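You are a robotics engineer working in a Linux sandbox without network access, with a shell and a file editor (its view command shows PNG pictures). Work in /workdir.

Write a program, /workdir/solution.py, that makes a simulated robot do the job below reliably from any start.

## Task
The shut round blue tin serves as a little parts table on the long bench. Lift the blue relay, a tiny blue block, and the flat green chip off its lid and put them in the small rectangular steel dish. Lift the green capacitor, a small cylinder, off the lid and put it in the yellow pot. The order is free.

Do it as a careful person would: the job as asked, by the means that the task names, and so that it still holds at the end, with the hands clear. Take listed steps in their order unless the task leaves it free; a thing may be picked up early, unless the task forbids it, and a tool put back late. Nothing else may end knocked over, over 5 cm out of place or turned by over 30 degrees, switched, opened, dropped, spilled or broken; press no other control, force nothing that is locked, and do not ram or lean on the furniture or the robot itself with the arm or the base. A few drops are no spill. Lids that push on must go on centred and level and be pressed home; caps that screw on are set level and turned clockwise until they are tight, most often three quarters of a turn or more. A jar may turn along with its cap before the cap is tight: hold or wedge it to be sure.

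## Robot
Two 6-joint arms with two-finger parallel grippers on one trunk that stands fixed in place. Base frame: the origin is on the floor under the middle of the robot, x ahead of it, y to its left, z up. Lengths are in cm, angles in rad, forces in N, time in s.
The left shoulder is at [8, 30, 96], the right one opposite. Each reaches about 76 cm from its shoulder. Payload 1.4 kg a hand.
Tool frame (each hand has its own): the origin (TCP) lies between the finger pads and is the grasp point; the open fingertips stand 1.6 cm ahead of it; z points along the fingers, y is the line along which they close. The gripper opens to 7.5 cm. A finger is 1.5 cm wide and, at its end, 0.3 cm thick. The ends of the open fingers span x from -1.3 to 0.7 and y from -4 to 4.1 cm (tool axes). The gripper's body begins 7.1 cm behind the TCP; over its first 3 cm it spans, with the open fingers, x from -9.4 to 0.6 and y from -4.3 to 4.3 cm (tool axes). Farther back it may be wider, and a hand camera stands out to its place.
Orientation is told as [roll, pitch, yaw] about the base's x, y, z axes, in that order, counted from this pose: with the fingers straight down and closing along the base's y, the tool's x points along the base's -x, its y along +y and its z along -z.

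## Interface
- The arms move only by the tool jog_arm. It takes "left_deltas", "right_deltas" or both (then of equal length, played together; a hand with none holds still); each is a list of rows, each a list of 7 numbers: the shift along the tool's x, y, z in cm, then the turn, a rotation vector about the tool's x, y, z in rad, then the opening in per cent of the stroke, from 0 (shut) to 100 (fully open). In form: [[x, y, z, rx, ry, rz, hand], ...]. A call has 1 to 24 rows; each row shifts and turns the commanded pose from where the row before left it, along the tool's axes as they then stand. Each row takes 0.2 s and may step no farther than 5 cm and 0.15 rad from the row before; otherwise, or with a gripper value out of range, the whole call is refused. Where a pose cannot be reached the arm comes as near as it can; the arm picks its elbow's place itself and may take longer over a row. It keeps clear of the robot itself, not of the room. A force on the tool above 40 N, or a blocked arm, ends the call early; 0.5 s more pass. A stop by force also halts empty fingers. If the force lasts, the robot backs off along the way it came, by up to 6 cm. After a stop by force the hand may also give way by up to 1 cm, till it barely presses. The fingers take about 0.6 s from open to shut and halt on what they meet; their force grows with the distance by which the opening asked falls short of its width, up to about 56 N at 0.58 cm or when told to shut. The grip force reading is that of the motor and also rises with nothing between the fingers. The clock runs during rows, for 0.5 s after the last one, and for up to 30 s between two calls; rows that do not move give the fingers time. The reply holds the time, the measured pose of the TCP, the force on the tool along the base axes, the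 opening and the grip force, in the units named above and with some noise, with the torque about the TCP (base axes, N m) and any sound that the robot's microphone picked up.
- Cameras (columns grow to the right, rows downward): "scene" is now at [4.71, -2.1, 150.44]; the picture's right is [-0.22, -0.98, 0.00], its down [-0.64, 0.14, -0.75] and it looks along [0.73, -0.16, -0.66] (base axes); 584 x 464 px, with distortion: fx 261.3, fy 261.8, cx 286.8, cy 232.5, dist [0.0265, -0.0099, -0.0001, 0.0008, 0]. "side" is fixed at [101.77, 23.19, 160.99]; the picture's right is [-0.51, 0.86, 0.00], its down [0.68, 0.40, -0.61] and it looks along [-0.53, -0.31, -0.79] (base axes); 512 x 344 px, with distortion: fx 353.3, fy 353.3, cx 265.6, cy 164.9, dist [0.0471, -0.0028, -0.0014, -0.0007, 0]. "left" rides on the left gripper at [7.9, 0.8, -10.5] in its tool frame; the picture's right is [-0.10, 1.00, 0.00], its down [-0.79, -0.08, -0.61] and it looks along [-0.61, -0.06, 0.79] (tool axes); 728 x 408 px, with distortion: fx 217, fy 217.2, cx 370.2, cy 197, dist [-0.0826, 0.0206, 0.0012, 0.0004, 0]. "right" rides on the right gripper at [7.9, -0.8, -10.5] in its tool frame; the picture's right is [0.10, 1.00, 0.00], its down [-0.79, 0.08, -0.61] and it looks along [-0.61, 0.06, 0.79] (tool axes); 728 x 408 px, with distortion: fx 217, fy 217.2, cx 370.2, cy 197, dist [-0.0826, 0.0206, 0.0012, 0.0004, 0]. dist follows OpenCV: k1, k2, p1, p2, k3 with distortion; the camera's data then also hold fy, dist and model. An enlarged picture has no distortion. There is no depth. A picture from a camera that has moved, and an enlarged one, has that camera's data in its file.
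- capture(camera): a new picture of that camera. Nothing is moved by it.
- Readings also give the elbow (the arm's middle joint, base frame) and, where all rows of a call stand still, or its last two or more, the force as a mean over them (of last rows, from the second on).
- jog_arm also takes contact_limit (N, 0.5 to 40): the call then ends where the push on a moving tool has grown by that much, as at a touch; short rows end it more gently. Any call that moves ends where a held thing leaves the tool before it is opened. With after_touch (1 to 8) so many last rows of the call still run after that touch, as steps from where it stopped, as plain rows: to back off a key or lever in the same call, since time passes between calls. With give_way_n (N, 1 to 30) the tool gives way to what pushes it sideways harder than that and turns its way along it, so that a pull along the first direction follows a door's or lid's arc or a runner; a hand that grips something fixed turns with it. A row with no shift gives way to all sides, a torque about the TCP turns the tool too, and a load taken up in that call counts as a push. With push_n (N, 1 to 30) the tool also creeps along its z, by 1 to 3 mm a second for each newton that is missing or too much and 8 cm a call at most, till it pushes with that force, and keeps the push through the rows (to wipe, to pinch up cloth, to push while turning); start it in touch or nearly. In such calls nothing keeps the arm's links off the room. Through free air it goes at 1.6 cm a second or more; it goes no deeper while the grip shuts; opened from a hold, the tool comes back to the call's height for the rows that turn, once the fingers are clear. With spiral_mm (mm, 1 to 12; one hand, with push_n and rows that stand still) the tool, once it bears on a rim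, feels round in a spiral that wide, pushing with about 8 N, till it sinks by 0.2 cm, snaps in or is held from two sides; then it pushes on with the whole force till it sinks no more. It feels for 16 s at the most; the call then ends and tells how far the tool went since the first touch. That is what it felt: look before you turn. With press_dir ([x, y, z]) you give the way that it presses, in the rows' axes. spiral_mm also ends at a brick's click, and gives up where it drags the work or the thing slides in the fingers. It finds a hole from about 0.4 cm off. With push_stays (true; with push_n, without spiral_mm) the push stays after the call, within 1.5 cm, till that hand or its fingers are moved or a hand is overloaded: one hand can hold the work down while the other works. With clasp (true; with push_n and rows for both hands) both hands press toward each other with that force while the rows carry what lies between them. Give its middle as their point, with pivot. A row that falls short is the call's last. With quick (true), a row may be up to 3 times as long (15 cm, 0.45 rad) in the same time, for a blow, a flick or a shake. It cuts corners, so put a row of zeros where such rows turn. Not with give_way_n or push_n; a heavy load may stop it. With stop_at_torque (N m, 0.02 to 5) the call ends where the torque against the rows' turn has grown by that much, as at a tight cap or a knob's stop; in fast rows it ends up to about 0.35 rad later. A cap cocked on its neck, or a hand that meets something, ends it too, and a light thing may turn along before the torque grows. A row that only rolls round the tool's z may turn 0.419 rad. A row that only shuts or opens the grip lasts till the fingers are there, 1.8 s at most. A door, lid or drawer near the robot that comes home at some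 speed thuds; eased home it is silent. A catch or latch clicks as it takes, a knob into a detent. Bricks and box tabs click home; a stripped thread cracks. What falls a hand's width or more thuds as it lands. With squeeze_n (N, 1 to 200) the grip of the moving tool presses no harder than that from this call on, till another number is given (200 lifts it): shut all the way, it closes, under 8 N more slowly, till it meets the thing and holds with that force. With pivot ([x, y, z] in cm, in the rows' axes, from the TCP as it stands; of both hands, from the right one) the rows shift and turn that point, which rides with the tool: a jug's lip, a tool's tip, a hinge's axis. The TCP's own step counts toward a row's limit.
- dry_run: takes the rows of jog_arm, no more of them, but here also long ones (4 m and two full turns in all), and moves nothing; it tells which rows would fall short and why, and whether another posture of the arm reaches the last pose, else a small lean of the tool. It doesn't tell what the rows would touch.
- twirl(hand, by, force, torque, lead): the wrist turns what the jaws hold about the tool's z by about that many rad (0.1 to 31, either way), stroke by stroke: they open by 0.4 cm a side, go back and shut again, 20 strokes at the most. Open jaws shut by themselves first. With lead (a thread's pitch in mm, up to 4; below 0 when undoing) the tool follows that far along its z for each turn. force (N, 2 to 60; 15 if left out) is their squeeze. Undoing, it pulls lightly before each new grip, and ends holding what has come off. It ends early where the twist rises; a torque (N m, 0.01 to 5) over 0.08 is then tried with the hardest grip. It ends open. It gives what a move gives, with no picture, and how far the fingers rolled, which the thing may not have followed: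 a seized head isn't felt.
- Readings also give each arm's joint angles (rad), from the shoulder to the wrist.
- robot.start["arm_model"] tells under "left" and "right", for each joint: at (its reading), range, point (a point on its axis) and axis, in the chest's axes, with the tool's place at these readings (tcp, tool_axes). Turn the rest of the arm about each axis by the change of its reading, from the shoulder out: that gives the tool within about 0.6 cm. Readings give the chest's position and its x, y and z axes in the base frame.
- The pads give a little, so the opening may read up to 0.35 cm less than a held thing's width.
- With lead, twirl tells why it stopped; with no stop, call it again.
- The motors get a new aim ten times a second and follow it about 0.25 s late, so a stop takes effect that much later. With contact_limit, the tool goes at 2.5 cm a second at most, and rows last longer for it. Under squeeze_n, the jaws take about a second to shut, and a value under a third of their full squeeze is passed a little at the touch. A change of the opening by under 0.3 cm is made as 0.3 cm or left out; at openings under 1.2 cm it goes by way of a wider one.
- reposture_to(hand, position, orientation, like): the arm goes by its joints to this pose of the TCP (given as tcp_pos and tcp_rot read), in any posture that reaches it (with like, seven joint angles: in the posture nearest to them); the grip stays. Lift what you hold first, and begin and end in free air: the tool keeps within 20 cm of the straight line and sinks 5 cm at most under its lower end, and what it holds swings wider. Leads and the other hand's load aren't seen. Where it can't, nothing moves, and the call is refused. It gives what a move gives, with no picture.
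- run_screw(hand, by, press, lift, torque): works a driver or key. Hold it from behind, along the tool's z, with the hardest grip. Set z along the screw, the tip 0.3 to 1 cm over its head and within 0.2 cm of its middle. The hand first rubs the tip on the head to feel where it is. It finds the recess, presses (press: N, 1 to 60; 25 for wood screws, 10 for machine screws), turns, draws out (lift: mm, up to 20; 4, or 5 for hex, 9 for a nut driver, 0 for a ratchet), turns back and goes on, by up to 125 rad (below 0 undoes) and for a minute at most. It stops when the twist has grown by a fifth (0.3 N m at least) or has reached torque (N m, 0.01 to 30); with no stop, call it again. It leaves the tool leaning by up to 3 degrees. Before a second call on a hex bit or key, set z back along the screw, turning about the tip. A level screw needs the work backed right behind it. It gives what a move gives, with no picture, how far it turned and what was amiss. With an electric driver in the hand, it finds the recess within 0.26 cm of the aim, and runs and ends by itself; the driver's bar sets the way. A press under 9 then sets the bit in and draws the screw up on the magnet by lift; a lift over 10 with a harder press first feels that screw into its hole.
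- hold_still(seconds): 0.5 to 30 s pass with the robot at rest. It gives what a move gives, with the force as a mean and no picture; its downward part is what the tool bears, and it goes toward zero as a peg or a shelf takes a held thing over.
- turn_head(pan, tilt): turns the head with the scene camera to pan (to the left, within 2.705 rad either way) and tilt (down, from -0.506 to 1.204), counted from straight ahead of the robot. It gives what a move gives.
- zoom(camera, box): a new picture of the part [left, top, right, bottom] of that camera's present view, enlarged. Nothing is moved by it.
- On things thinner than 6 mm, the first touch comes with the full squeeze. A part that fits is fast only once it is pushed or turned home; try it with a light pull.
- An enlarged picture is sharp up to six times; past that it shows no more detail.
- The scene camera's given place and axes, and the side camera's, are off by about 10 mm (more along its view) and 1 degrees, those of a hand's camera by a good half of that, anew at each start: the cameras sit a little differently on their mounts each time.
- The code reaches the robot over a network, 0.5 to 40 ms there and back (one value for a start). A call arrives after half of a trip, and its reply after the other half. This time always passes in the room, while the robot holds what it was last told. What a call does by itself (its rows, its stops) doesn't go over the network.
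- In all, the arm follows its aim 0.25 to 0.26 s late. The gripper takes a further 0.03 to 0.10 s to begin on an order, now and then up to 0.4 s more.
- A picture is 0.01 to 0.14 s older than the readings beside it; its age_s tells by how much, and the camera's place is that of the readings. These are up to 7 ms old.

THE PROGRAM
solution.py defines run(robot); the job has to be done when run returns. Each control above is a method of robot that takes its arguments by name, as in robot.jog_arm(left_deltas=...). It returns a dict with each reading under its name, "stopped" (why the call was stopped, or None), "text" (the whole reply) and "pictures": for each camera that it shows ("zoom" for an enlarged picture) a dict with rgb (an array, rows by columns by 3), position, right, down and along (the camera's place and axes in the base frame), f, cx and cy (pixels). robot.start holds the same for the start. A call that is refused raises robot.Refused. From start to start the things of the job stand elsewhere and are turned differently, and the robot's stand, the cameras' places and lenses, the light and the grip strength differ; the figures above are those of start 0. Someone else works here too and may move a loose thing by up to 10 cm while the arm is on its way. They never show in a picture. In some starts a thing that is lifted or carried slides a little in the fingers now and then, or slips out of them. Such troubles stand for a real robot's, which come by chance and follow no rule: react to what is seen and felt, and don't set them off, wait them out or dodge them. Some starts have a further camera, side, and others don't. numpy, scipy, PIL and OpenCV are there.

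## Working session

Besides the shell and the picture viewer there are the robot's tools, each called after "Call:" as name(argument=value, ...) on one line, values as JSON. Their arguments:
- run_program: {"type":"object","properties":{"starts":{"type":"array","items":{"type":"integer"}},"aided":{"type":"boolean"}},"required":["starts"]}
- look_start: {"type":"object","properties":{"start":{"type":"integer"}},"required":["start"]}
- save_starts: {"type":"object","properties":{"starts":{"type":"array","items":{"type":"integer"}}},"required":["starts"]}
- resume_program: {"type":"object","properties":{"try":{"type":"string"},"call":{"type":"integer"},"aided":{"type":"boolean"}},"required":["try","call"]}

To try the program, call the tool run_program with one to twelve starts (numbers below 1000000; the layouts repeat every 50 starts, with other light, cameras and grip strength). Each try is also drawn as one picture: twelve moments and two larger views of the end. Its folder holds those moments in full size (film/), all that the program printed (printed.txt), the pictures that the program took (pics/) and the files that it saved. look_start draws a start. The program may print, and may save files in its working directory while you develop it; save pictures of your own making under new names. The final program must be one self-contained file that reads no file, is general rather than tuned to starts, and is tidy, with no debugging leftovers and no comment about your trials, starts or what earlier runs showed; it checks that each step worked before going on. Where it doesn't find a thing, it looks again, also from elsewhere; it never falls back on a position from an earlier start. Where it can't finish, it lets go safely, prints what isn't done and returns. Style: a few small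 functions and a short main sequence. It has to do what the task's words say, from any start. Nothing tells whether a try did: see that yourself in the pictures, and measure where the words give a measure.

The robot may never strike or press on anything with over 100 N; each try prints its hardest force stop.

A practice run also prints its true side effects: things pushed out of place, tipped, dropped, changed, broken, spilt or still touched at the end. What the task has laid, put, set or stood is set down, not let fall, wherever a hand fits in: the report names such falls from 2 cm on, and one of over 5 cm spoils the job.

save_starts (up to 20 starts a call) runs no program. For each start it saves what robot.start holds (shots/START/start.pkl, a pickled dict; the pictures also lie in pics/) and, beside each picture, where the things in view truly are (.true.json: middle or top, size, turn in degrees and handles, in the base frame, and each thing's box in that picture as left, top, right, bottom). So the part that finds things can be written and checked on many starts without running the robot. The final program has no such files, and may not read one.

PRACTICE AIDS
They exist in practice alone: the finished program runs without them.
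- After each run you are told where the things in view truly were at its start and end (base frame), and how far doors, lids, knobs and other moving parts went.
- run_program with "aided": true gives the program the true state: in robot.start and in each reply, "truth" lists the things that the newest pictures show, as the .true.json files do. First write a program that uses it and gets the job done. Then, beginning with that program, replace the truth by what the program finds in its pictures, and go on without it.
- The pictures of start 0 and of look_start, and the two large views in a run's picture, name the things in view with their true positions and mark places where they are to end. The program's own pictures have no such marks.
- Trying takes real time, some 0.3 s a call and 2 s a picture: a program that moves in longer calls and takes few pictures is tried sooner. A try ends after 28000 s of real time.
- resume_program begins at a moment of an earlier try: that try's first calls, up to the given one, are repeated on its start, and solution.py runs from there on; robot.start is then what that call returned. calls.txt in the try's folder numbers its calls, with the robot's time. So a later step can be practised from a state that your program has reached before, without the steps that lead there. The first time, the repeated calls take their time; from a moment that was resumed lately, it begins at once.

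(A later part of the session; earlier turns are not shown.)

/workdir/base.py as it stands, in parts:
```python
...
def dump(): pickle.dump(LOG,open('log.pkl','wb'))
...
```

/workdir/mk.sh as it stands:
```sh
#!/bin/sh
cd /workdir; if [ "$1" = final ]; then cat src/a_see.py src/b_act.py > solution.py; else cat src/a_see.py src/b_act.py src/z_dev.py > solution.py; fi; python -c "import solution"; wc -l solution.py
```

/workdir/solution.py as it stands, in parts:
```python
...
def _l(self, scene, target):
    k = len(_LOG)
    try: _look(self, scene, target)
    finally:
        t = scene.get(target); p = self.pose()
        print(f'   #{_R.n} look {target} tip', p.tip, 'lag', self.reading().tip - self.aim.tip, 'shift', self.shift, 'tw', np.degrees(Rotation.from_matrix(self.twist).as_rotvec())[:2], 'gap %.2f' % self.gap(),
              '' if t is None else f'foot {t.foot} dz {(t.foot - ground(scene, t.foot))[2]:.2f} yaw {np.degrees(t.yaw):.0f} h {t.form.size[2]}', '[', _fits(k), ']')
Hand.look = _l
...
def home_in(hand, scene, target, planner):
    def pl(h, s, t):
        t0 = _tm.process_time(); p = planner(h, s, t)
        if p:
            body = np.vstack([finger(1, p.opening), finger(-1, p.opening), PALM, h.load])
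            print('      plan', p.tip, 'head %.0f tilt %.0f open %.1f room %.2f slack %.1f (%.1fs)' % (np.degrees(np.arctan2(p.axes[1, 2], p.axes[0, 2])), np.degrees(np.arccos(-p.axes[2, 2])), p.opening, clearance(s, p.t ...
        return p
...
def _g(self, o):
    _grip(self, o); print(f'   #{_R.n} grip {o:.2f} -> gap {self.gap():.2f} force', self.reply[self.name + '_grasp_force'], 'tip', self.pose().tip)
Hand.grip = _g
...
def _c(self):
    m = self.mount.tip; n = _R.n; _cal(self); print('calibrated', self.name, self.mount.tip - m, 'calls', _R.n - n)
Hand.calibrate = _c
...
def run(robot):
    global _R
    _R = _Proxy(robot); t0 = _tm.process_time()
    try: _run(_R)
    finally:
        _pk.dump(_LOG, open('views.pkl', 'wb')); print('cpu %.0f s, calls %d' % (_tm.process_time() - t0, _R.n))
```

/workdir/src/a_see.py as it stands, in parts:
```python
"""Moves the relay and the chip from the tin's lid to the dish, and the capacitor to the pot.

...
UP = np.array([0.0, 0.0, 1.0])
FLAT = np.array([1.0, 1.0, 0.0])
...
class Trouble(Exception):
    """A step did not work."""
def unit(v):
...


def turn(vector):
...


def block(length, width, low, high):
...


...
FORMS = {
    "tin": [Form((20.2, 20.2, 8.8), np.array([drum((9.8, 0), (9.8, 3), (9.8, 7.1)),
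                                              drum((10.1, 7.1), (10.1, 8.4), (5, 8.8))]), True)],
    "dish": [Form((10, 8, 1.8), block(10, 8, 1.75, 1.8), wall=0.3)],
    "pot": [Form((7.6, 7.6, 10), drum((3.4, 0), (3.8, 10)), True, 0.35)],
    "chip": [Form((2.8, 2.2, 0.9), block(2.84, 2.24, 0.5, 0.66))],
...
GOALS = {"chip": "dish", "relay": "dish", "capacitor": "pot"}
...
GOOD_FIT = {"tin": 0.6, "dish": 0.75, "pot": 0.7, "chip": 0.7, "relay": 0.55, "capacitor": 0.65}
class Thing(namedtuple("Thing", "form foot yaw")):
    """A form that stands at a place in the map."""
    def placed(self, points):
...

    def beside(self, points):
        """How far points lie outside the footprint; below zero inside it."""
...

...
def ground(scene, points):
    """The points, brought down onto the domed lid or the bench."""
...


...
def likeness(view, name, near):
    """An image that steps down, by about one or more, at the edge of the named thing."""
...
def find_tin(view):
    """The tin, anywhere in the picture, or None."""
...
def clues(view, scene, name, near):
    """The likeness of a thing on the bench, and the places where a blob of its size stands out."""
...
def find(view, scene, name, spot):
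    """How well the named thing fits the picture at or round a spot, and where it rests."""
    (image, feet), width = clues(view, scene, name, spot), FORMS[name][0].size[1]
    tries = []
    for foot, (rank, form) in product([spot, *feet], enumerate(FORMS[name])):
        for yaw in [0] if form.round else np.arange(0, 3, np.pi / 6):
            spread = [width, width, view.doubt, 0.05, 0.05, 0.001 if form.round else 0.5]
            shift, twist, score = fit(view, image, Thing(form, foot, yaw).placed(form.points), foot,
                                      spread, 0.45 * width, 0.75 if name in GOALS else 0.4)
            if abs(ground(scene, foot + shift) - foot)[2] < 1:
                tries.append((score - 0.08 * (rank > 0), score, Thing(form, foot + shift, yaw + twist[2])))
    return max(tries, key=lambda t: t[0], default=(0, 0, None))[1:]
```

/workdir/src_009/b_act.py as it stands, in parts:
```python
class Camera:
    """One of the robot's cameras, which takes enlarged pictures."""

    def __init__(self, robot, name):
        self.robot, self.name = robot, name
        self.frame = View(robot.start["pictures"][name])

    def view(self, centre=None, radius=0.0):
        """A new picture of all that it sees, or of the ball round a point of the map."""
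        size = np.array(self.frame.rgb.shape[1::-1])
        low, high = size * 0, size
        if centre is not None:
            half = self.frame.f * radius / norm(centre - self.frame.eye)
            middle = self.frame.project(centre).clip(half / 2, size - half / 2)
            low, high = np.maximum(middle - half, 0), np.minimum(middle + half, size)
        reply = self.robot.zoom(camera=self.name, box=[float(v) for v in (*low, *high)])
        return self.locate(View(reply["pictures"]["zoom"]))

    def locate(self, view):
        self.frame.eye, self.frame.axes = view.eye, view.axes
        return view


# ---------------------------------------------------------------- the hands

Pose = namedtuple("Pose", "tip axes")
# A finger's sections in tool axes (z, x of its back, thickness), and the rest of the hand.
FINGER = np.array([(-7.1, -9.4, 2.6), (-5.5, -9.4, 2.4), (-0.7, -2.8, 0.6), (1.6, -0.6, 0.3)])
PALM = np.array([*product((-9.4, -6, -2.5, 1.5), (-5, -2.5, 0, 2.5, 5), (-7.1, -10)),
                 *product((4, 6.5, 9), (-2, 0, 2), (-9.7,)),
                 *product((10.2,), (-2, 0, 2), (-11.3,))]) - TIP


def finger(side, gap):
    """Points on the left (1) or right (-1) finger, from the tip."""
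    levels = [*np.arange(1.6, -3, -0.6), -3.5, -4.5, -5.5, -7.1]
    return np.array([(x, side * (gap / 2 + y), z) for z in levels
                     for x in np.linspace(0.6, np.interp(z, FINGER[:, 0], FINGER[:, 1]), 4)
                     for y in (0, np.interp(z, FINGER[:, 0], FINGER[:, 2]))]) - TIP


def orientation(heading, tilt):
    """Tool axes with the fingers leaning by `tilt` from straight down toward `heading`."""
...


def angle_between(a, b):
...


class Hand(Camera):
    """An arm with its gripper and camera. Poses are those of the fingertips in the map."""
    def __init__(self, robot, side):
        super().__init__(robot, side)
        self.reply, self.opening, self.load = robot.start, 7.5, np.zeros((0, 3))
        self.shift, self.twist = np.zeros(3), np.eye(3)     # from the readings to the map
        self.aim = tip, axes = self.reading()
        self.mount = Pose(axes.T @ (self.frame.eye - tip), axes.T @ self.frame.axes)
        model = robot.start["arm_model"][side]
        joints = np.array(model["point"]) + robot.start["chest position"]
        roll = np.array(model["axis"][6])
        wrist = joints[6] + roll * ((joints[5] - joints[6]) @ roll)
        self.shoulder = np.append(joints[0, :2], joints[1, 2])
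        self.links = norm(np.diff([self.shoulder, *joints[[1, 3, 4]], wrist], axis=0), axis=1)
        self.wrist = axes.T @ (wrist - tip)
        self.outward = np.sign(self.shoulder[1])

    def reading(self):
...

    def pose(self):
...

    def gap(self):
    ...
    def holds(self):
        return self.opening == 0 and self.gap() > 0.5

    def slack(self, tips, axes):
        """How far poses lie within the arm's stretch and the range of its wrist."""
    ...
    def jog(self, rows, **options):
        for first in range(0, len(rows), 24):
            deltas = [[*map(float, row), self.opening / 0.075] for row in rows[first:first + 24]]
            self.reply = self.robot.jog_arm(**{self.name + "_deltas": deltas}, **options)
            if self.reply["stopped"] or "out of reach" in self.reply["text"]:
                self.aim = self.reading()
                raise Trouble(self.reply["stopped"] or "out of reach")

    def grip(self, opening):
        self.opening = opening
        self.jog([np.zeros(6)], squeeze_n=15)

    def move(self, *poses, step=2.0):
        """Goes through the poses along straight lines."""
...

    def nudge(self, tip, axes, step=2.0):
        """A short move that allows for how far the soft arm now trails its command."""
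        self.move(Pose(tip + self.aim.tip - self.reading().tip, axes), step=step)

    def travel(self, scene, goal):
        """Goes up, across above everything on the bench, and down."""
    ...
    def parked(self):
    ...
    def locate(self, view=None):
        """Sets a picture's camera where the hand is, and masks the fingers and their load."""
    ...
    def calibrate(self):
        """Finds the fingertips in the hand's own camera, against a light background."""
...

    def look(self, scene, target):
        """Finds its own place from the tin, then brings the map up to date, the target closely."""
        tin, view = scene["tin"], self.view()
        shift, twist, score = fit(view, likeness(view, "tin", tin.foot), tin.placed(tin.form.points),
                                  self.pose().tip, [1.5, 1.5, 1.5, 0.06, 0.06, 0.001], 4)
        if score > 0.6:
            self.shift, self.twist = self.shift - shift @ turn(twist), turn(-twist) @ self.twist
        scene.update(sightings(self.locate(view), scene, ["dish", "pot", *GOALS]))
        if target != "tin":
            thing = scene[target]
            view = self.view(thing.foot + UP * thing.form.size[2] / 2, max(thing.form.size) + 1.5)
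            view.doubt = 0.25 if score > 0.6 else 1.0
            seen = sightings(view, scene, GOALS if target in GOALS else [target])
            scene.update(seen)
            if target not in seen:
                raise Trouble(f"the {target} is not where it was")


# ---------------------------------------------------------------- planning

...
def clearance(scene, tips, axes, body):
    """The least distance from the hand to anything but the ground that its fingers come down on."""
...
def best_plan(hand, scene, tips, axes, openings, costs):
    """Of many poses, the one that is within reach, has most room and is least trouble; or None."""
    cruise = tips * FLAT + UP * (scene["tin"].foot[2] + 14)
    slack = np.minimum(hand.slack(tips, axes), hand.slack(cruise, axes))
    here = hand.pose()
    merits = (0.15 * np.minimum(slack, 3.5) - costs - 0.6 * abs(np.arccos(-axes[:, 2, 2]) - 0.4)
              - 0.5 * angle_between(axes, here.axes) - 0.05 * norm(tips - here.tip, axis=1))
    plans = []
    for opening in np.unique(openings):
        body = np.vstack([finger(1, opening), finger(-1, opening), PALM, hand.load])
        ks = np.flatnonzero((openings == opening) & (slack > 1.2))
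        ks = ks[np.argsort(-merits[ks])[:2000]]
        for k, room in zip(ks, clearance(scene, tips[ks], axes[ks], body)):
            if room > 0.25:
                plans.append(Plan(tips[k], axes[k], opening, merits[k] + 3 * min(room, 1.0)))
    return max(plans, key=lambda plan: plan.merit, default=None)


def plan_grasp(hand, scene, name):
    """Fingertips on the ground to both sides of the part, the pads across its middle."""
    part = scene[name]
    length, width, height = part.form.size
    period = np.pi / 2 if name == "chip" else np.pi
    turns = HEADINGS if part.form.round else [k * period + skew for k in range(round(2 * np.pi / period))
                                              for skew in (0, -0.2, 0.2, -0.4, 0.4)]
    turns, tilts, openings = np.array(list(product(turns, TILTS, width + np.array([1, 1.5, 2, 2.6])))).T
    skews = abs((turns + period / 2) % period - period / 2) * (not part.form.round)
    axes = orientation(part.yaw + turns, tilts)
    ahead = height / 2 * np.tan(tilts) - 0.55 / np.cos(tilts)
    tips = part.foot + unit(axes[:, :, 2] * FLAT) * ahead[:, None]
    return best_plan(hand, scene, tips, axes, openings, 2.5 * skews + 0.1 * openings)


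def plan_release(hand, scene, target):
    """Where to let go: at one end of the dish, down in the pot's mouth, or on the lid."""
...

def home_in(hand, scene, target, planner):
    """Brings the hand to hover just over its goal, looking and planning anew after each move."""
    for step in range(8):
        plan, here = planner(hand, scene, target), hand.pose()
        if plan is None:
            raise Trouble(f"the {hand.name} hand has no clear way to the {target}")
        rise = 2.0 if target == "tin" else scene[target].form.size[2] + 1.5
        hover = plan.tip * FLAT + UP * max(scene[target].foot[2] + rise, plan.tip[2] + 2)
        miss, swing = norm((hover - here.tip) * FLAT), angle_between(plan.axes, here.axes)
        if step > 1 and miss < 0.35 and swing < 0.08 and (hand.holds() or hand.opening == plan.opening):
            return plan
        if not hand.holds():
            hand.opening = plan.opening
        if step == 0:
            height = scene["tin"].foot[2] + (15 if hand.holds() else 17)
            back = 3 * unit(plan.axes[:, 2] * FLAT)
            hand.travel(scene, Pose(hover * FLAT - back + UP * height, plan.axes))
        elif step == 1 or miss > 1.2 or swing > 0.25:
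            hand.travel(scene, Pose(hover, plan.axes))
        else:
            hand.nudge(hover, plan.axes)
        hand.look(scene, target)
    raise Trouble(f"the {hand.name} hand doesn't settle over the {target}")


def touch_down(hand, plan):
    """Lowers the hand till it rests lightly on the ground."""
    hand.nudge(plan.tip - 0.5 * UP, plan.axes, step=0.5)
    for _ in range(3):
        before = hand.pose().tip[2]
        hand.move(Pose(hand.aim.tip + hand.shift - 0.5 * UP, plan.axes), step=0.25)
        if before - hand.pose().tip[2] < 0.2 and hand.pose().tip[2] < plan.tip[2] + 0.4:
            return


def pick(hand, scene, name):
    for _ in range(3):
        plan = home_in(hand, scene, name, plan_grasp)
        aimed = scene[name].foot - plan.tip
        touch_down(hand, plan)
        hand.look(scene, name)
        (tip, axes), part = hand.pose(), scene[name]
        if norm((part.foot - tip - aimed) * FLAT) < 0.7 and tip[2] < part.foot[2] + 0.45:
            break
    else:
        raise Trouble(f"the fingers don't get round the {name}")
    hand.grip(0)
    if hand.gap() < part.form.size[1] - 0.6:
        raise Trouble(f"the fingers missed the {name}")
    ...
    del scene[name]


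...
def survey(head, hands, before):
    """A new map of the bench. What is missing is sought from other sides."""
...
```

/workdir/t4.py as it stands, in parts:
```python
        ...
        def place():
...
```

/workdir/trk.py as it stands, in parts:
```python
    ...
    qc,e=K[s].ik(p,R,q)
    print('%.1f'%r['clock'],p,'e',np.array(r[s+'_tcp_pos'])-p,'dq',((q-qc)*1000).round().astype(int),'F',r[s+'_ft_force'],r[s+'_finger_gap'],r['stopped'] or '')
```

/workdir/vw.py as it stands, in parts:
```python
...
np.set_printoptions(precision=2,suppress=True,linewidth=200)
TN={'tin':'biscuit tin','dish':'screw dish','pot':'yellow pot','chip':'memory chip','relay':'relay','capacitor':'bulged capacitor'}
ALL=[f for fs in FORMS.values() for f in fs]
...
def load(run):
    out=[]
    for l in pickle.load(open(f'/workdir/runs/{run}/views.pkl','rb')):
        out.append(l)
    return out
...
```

View /workdir/v/a.png

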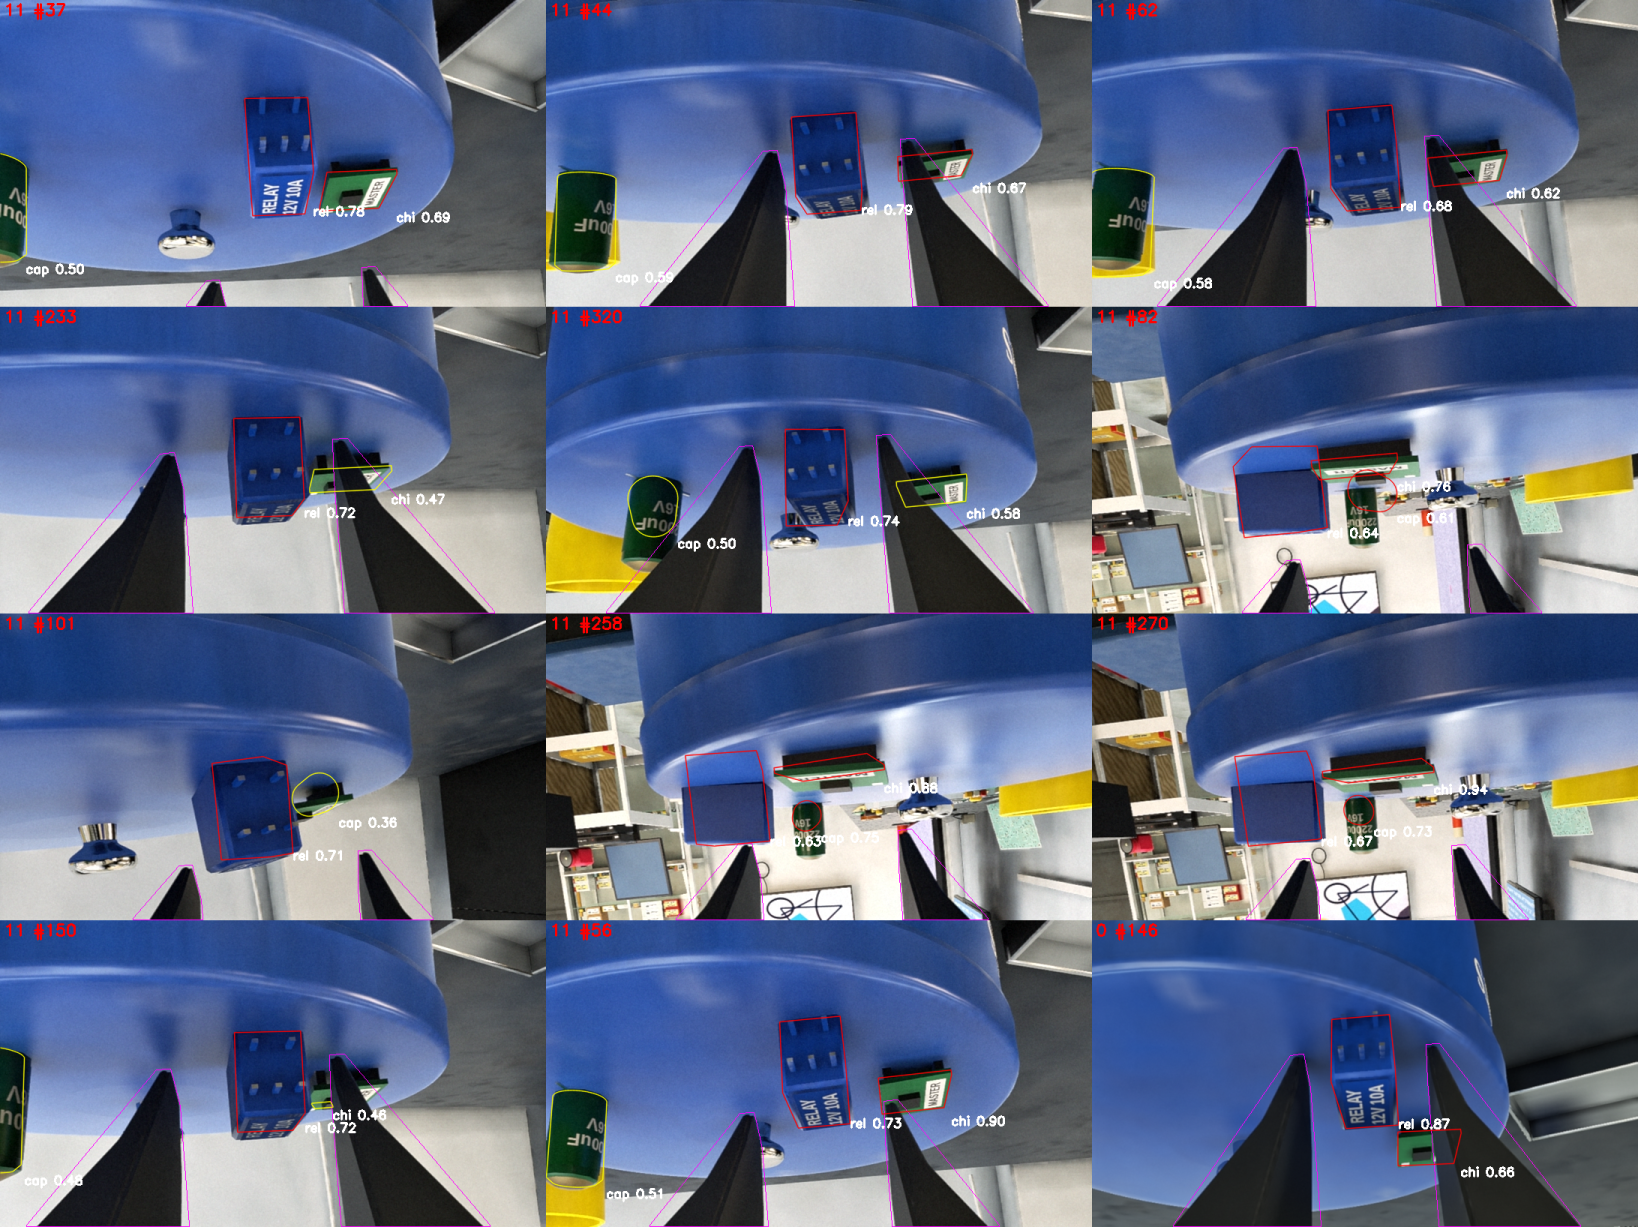

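```bash
cd /workdir && sed -i 's/score - 0.08 \* (rank > 0)/score - 0.15 * (rank > 0)/' src/a_see.py && python - <<'E'
s=open('src/b_act.py').read()
def rep(a,b,cnt=1):
    global s
    assert s.count(a)>=1,a
    s=s.replace(a,b)
def between(a,b,new):
    global s
    i=s.index(a);j=s.index(b,i) if b else len(s)
    s=s[:i]+new+s[j:]
rep("half = self.frame.f * radius / norm(centre - self.frame.eye)","half = max(self.frame.f * radius / norm(centre - self.frame.eye), size.min() / 12)")
rep('''        self.frame.eye, self.frame.axes = view.eye, view.axes
        return view
''','''        self.frame.eye, self.frame.axes = view.eye, view.axes
        return view

    def seek(self, wide, scene, name):
        """Looks closely where a thing was, then at likely spots of a wide picture, and maps it."""
        size = FORMS[name][0].size
        known = [scene[name].foot] if name in scene else []
        for spot in known + clues(wide, scene, name, scene["tin"].foot)[1]:
            if unit(wide.eye - spot)[2] > 0.3:      # a grazing view tells too little
                view = self.view(spot + UP * size[2] / 2, max(size) + 1.5)
                view.doubt = wide.doubt
                score, thing = find(view, scene, name, spot)
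                if score > GOOD_FIT[name]:
                    scene[name] = thing
                    return True
        return False
''')
rep('''        return self.opening == 0 and self.gap() > 0.5
''','''        return len(self.load) > 0
''')
rep('''            if self.reply["stopped"] or "out of reach" in self.reply["text"]:
                self.aim = self.reading()
                raise Trouble(self.reply["stopped"] or "out of reach")

    def grip(self, opening):
        self.opening = opening
        self.jog([np.zeros(6)], squeeze_n=15)
''','''            fault = self.reply["stopped"] or "out of reach" * ("out of reach" in self.reply["text"])
            if fault:
                self.aim = self.reading()
            if self.holds() and self.gap() < 0.6:
                self.load, fault = NOTHING, "it slipped out of the fingers"
            if fault:
                raise Trouble(fault)

    def grip(self, opening):
        self.opening, self.load = opening, NOTHING
        self.jog([np.zeros(6)], squeeze_n=12)
''')
rep("robot.start, 7.5, np.zeros((0, 3))","robot.start, 7.5, NOTHING")
rep('''

def finger(side, gap):''','''NOTHING = np.zeros((0, 3))


def finger(side, gap):''')
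rep('''    def nudge(self, tip, axes, step=2.0):
        """A short move that allows for how far the soft arm now trails its command."""
        self.move(Pose(tip + self.aim.tip - self.reading().tip, axes), step=step)
''','''    def lag(self):
        return self.reading().tip - self.aim.tip

    def nudge(self, tip, axes, step=2.0):
        """A short move that allows for how far the soft arm now trails its command."""
        self.move(Pose(tip - self.lag(), axes), step=step)
''')
between("    def look(self, scene, target):","# ---------------------------------------------------------------- planning",'''    def survey(self, scene):
        """A wide picture, from which the hand finds its own place if it shows the tin."""
        tin, view = scene["tin"], self.view()
        shift, twist, score = fit(view, likeness(view, "tin", tin.foot), tin.placed(tin.form.points),
                                  self.pose().tip, [1.5, 1.5, 1.5, 0.06, 0.06, 0.001], 4)
        view.doubt = 1.0
        if score > GOOD_FIT["tin"]:
            self.shift, self.twist = self.shift - shift @ turn(twist), turn(-twist) @ self.twist
            view.doubt = 0.25
        return self.locate(view)

    def look(self, scene, target):
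        """Maps the target and the parts near it anew; tells whether the target was seen."""
        wide = self.survey(scene)
        seen = wide.doubt < 1 if target == "tin" else self.seek(wide, scene, target)
        for name in GOALS:
            if name != target and name in scene and norm(scene[name].foot - scene[target].foot) < 13:
                self.seek(wide, scene, name)
        return seen


''')
rep("0.15 * np.minimum(slack, 3.5)","0.15 * np.minimum(slack, 2.5)")
rep('''    ahead = height / 2 * np.tan(tilts) - 0.55 / np.cos(tilts)
    tips = part.foot + unit(axes[:, :, 2] * FLAT) * ahead[:, None]
''','''    tips = part.foot + unit(axes[:, :, 2] * FLAT) * (1.2 * tilts[:, None] - 1)
''')
rep("    length, width, height = part.form.size\n","    width = part.form.size[1]\n")
between("def home_in(",None,'''def home_in(hand, scene, target, planner):
    """Brings the hand to hover over its goal, looking and planning anew after each move."""
    for step in range(8):
        plan, here, thing = planner(hand, scene, target), hand.pose(), scene[target]
        if plan is None:
            raise Trouble(f"the {hand.name} hand has no clear way to the {target}")
        hover = plan.tip * FLAT + UP * max(thing.foot[2] + thing.form.size[2] + 1.5 + 2 * hand.holds(),
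                                           plan.tip[2] + 8.5 - plan.axes[2] @ hand.mount.tip)
        miss, swing = norm((hover - here.tip) * FLAT), angle_between(plan.axes, here.axes)
        if not hand.holds():
            hand.opening = plan.opening
        if step > 1 and miss < 0.6 and swing < 0.08:
            return plan
        if step == 0:
            back = 3 * unit(plan.axes[:, 2] * FLAT)
            hand.travel(scene, Pose(hover * FLAT - back + UP * (scene["tin"].foot[2] + 16), plan.axes))
        elif step == 1 or miss > 1.2 or swing > 0.25:
            hand.travel(scene, Pose(hover, plan.axes))
        else:
            hand.nudge(hover, plan.axes)
        if not hand.look(scene, target):
            raise Trouble(f"the {target} is not where it was")
    raise Trouble(f"the {hand.name} hand doesn't settle over the {target}")


def lower(hand, plan, beyond):
    """Goes down in short steps, at most `beyond` past the plan, and eases off where it touches."""
    hand.grip(hand.opening) if not hand.holds() else None
    while (height := hand.pose().tip[2] - plan.tip[2]) > 0.3 - beyond:
        drop = np.clip(height - 0.2, 0.5, 1.2)
        hand.nudge(plan.tip + UP * (height - drop), plan.axes, step=0.4)
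        if hand.lag()[2] > 1.25 and hand.pose().tip[2] > plan.tip[2] + height - 0.4 * drop:
            hand.move(Pose(hand.pose().tip - hand.lag() * FLAT - 0.5 * UP, plan.axes))
            return


def pick(hand, scene, name):
    """Closes the fingers on a part; starts over if they don't get round its middle."""
    for _ in range(3):
        plan = home_in(hand, scene, name, plan_grasp)
        aimed = scene[name].foot - plan.tip
        lower(hand, plan, 2.0)
        hand.seek(hand.survey(scene), scene, name)
        (tip, axes), part = hand.pose(), scene[name]
        length, width, height = part.form.size
        if norm((part.foot - tip - aimed) * FLAT) < 0.7 and tip[2] < part.foot[2] + 0.6:
            hand.grip(0)
            if width - 0.22 < hand.gap() < length + 0.4:
                corners = scene.pop(name).placed(block(length, width, 0, height))
                hand.load = (corners - tip) @ axes - (0, (part.foot - tip) @ axes[:, 1], 0)
                return
            hand.grip(plan.opening)
    raise Trouble(f"the fingers don't get round the {name}")


def put(hand, scene, name, target):
    """Sets the held part down, or lets it go as deep in the pot as the hand fits."""
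    plan = home_in(hand, scene, target, plan_release)
    lower(hand, plan, 0.0 if target == "pot" else 2.0)
    if hand.pose().tip[2] > plan.tip[2] + 1.3:
        raise Trouble(f"something is in the way at the {target}")
    hand.grip(plan.opening)
    scene[name] = Thing(FORMS[name][0], scene["pot"].foot if target == "pot" else plan.tip, 0.0)


def transfer(hand, scene, name):
    """Takes one part to its goal; failing that, sets it down on the lid."""
    goal = GOALS[name]
    for step, *target in [(pick,), (put, goal), (put, goal), (put, "tin"), (put, "tin")]:
        try:
            step(hand, scene, name, *target)
        except Trouble as why:
            print(f"{name}: {why}")
        if not hand.holds():
            break
    hand.travel(scene, hand.parked())


def is_done(scene, name):
    return name in scene and scene[GOALS[name]].beside(scene[name].foot) < -0.6


def map_vessels(head, scene):
    """Finds the tin, the dish and the pot; gives a wide picture of them."""
    for pan in (0.0, 0.45, -0.45):
        head.robot.turn_head(pan=pan, tilt=0.88)
        tin = find_tin(head.view())
        wide = tin and head.view(tin.foot + (5, 0, 0), 35)
        if tin and (tin := find_tin(wide)):
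            scene["tin"] = tin
            if head.seek(wide, scene, "dish") and head.seek(wide, scene, "pot"):
                return wide
    raise Trouble("the tin, the dish and the pot are not all in sight")


def map_bench(head, hands, scene):
    """Brings the whole map up to date. A part that the head misses is sought with the hands."""
    wide = map_vessels(head, scene)
    missing = [name for name in GOALS if not head.seek(wide, scene, name)]
    if "capacitor" in missing and is_done(scene, "capacitor"):      # the pot hides it
        missing.remove("capacitor")
    for hand in hands:
        if missing:
            lookout = scene["tin"].foot + (-3, 19 * hand.outward, 24)
            hand.travel(scene, Pose(lookout, orientation(-0.5 * hand.outward, 0.4)))
            wide = hand.survey(scene)
            missing = [name for name in missing if not hand.seek(wide, scene, name)]
            hand.travel(scene, hand.parked())
    for name in missing:
        scene.pop(name, None)


def next_move(hands, scene, tries):
    """A part still to be moved and a hand that can take it, best one that also reaches its goal."""
    moves = []
    for hand, name in product(hands, GOALS):
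        plan = name in scene and not is_done(scene, name) and plan_grasp(hand, scene, name)
        if plan and tries[name] < 4:
            onward = plan_release(hand, scene, GOALS[name])
            merit = plan.merit + (onward.merit if onward else -10) - 2 * tries[name]
            moves.append((merit - 2 * list(GOALS).index(name), hand, name))
    return max(moves, key=lambda move: move[0])[1:] if moves else None


def run(robot):
    head, hands = Camera(robot, "scene"), [Hand(robot, "left"), Hand(robot, "right")]
    scene, tries = {}, dict.fromkeys(GOALS, 0)
    try:
        for hand in hands:
            hand.calibrate()
            hand.move(hand.parked())
        map_bench(head, hands, scene)
        while move := next_move(hands, scene, tries):
            hand, name = move
            tries[name] += 1
            transfer(hand, scene, name)
            map_bench(head, hands, scene)
    except (Trouble, robot.Refused) as why:
        print("Stopped:", why)
    left = [name for name in GOALS if not is_done(scene, name)]
    print("Not done: " + ", ".join(left) if left else "All three parts are in place.")
''')
rep("    hand.grip(hand.opening) if not hand.holds() else None\n","")
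rep('''        aimed = scene[name].foot - plan.tip
''','''        aimed = scene[name].foot - plan.tip
        hand.grip(plan.opening)
''')
open('src/b_act.py','w').write(s)
E
cat > src/z_dev.py <<'E'


# ================= development harness =================
import pickle as _pk, time as _tm, builtins as _bi
np.set_printoptions(precision=2, suppress=True, linewidth=200)
_LOG, _TXT = [], []
def _p(*a): _TXT.append(' '.join(map(str, a)))
def print(*a): _bi.print(f'#{_R.n}', *a); _p('>>>', *a)
_TN = {'tin': 'biscuit tin', 'dish': 'screw dish', 'pot': 'yellow pot', 'chip': 'memory chip', 'relay': 'relay', 'capacitor': 'bulged capacitor'}
def _ser(t): return None if t is None else ([f.size for fs in FORMS.values() for f in fs].index(t.form.size), t.foot.copy(), float(t.yaw))
class _Proxy:
    def __init__(s, r): s.r = r; s.start = r.start; s.Refused = r.Refused; s.n = 0; s.truth = {}; s.shown = {}; s.note(r.start)
    def note(s, rep):
        for t in rep.get('truth', []):
            if t['name'] in _TN.values():
                o = s.shown.setdefault(t['name'], t)
                if norm(np.subtract(o['centre'], t['centre'])) > 0.25: _p(f'      TRUTH #{s.n}', t['name'], o['centre'], '->', t['centre'], 'yaw', t['yaw'], 'tilt', t['tilt']); s.shown[t['name']] = t
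                s.truth[t['name']] = t
    def __getattr__(s, k):
        def f(**a):
            rep = getattr(s.r, k)(**a); s.n += 1; s.note(rep)
            if k == 'zoom': s.pic = rep['pictures']['zoom']
            if rep.get('stopped') or 'reach' in rep.get('text', ''): _p('   !! call', s.n, k, rep.get('stopped'), [l for l in rep['text'].split('\n') if 'reach' in l or 'sound' in l.lower()])
            elif k == 'jog_arm' and any(w in rep['text'] for w in ('thud', 'click', 'heard', 'microph')): _p('   !! call', s.n, [l for l in rep['text'].split('\n') if any(w in l for w in ('thud', 'click', 'heard', 'microph'))])
            return rep
        return f
_view = Camera.view
def _v(self, *a):
    v = _view(self, *a); v.n = _R.n; v.pic = _R.pic['rgb']; return v
Camera.view = _v
def _entry(view, scene):
    if not hasattr(view, 'log'):
        view.log = dict(n=view.n, jpg=cv2.imencode('.png', view.pic[:, :, ::-1])[1], eye=view.eye.copy(), axes=view.axes.copy(), f=view.f, middle=view.middle, hidden=np.packbits(view.hidden), doubt=view.doubt,
                        scene={k: _ser(t) for k, t in scene.items()}, fits={}, truth=dict(_R.truth))
        _LOG.append(view.log)
    return view.log
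_find = find
def find(view, scene, name, spot):
    r = _find(view, scene, name, spot); e = _entry(view, scene)
    e['fits'][name] = (r[0], _ser(r[1])); e['spot'] = spot
    return r
_seek = Camera.seek
def _s(self, wide, scene, name):
    _entry(wide, scene); k = len(_LOG); old = scene.get(name); ok = _seek(self, wide, scene, name); t = scene.get(name)
    _p(f'      seek {name}', ' '.join(f"#{l['n']}:{l['fits'][name][0]:.2f}" for l in _LOG[k:]), 'NOT FOUND' if not ok else
       f'foot {t.foot} dz {(t.foot - ground(scene, t.foot))[2]:.2f} yaw {np.degrees(t.yaw):.0f} h {t.form.size[2]}' + (f' MOVED {norm(t.foot - old.foot):.1f}' if old and norm(t.foot - old.foot) > 0.8 else ''))
    return ok
Camera.seek = _s
_fit = fit
def fit(*a):
    global _last
    _last = _fit(*a); return _last
_sv = Hand.survey
def _l(self, scene):
    v = _sv(self, scene); _entry(v, scene)['fits']['tin'] = (_last[2], _ser(scene['tin']))
    _p(f'   #{_R.n} level {_last[2]:.2f} tip', self.pose().tip, 'lag', self.lag(), 'shift', self.shift, 'tw', np.degrees(Rotation.from_matrix(self.twist).as_rotvec())[:2], 'gap %.2f' % self.gap())
    return v
Hand.survey = _l
_home = home_in
def home_in(hand, scene, target, planner):
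    def pl(h, s, t):
        t0 = _tm.process_time(); p = planner(h, s, t)
        if p:
            body = np.vstack([finger(1, p.opening), finger(-1, p.opening), PALM, h.load])
            _p('      plan', p.tip, 'head %.0f tilt %.0f open %.1f room %.2f slack %.1f (%.1fs)' % (np.degrees(np.arctan2(p.axes[1, 2], p.axes[0, 2])), np.degrees(np.arccos(-p.axes[2, 2])), p.opening, clearance(s, p.tip[None], p.axes[None], body)[0], h.slack(p.tip[None], p.axes[None])[0], _tm.process_time() - t0))
        return p
    _p(' home_in', hand.name, target)
    return _home(hand, scene, target, pl)
_lower = lower
def lower(hand, plan, *a):
    j = hand.jog
    def jj(rows, **o):
        j(rows, **o); _p(f'      lower #{_R.n}: tip-plan', hand.pose().tip - plan.tip, 'lag', hand.lag(), 'F', hand.reply[hand.name + '_ft_force'])
    hand.jog = jj
    try: return _lower(hand, plan, *a)
    finally: del hand.jog
_grip = Hand.grip
def _g(self, o):
    t = self.pose().tip; _grip(self, o); _p(f'   #{_R.n} grip {o:.2f} -> gap {self.gap():.2f} force', self.reply[self.name + '_grasp_force'], 'tip moved', self.pose().tip - t)
Hand.grip = _g
_cal = Hand.calibrate
def _c(self):
    m = self.mount.tip; n = _R.n; _cal(self); _p('calibrated', self.name, self.mount.tip - m, 'calls', _R.n - n)
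Hand.calibrate = _c
_map = map_bench
def map_bench(head, hands, scene):
    _p(f'#{_R.n} MAP'); _map(head, hands, scene); _p('      tin', scene['tin'].foot)
_run = run
def run(robot):
    global _R
    _R = _Proxy(robot); t0 = _tm.process_time()
    try: _run(_R)
    finally:
        _pk.dump(_LOG, open('views.pkl', 'wb')); print('cpu %.0f s' % (_tm.process_time() - t0)); open('log.txt', 'w').write('\n'.join(_TXT) + '\n')
E
./mk.sh
```

```text
788 solution.py
```

Call:
run_program(starts=[0,11], aided=true)

```text
start 0: the program ran to its end; ended at 146 s after 151 calls; force stops 0; side effects: none; picture: runs/010_start0/film.png
truly, at the start (base frame, cm): bulged capacitor middle [50.9, -3.9, 88.2], turned 180.0 degrees; yellow pot middle [67.0, -23.4, 83.0], turned -103.0 degrees; relay middle [48.7, 4.0, 87.8], turned -180.0 degrees; screw dish middle [67.1, 19.5, 78.9], turned -65.0 degrees; memory chip middle [55.0, 7.8, 87.3], turned -180.0 degrees; lid middle [55.0, 1.0, 86.8], turned -180.0 degrees; biscuit tin middle [55.0, 1.0, 82.2], turned -180.0 degrees; power board middle [74.0, -48.0, 81.3], turned -87.0 degrees; timing board middle [63.0, -66.0, 80.6], turned -85.0 degrees
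truly, at the end (base frame, cm): bulged capacitor middle [65.6, -23.6, 79.8], turned -115.0 degrees; yellow pot middle [67.5, -23.5, 83.0], turned -101.0 degrees; relay middle [65.9, 21.8, 79.3], turned -153.0 degrees; screw dish middle [67.2, 19.5, 78.9], turned -66.0 degrees; memory chip middle [68.2, 18.1, 78.7], turned -176.0 degrees; lid middle [55.0, 1.0, 86.8], turned 180.0 degrees
#151 All three parts are in place.
#151 cpu 16 s

start 11: the program ran to its end; ended at 136 s after 144 calls; force stops 0; side effects: none; picture: runs/010_start11/film.png
truly, at the start (base frame, cm): bulged capacitor middle [50.9, -8.9, 88.2], turned 180.0 degrees; yellow pot middle [66.3, -20.5, 83.0], turned -159.0 degrees; relay middle [48.7, -1.0, 87.8], turned -180.0 degrees; screw dish middle [53.4, 12.8, 78.9], turned -22.0 degrees; memory chip middle [55.0, 2.8, 87.3], turned -180.0 degrees; lid middle [55.0, -4.0, 86.8], turned -180.0 degrees; biscuit tin middle [55.0, -4.0, 82.2], turned -180.0 degrees; power board middle [74.0, -53.0, 81.3], turned -87.0 degrees
truly, at the end (base frame, cm): bulged capacitor middle [68.2, -21.9, 79.8], turned 59.0 degrees; yellow pot middle [66.7, -20.5, 83.0], turned -159.0 degrees; relay middle [55.3, 12.2, 79.3], turned 158.0 degrees; screw dish middle [53.5, 12.7, 78.9], turned -22.0 degrees; memory chip middle [52.0, 13.5, 78.7], turned 158.0 degrees; lid middle [55.0, -4.0, 86.8], turned 180.0 degrees; biscuit tin middle [55.0, -4.0, 82.2], turned 180.0 degrees
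#144 All three parts are in place.
#144 cpu 17 s
```

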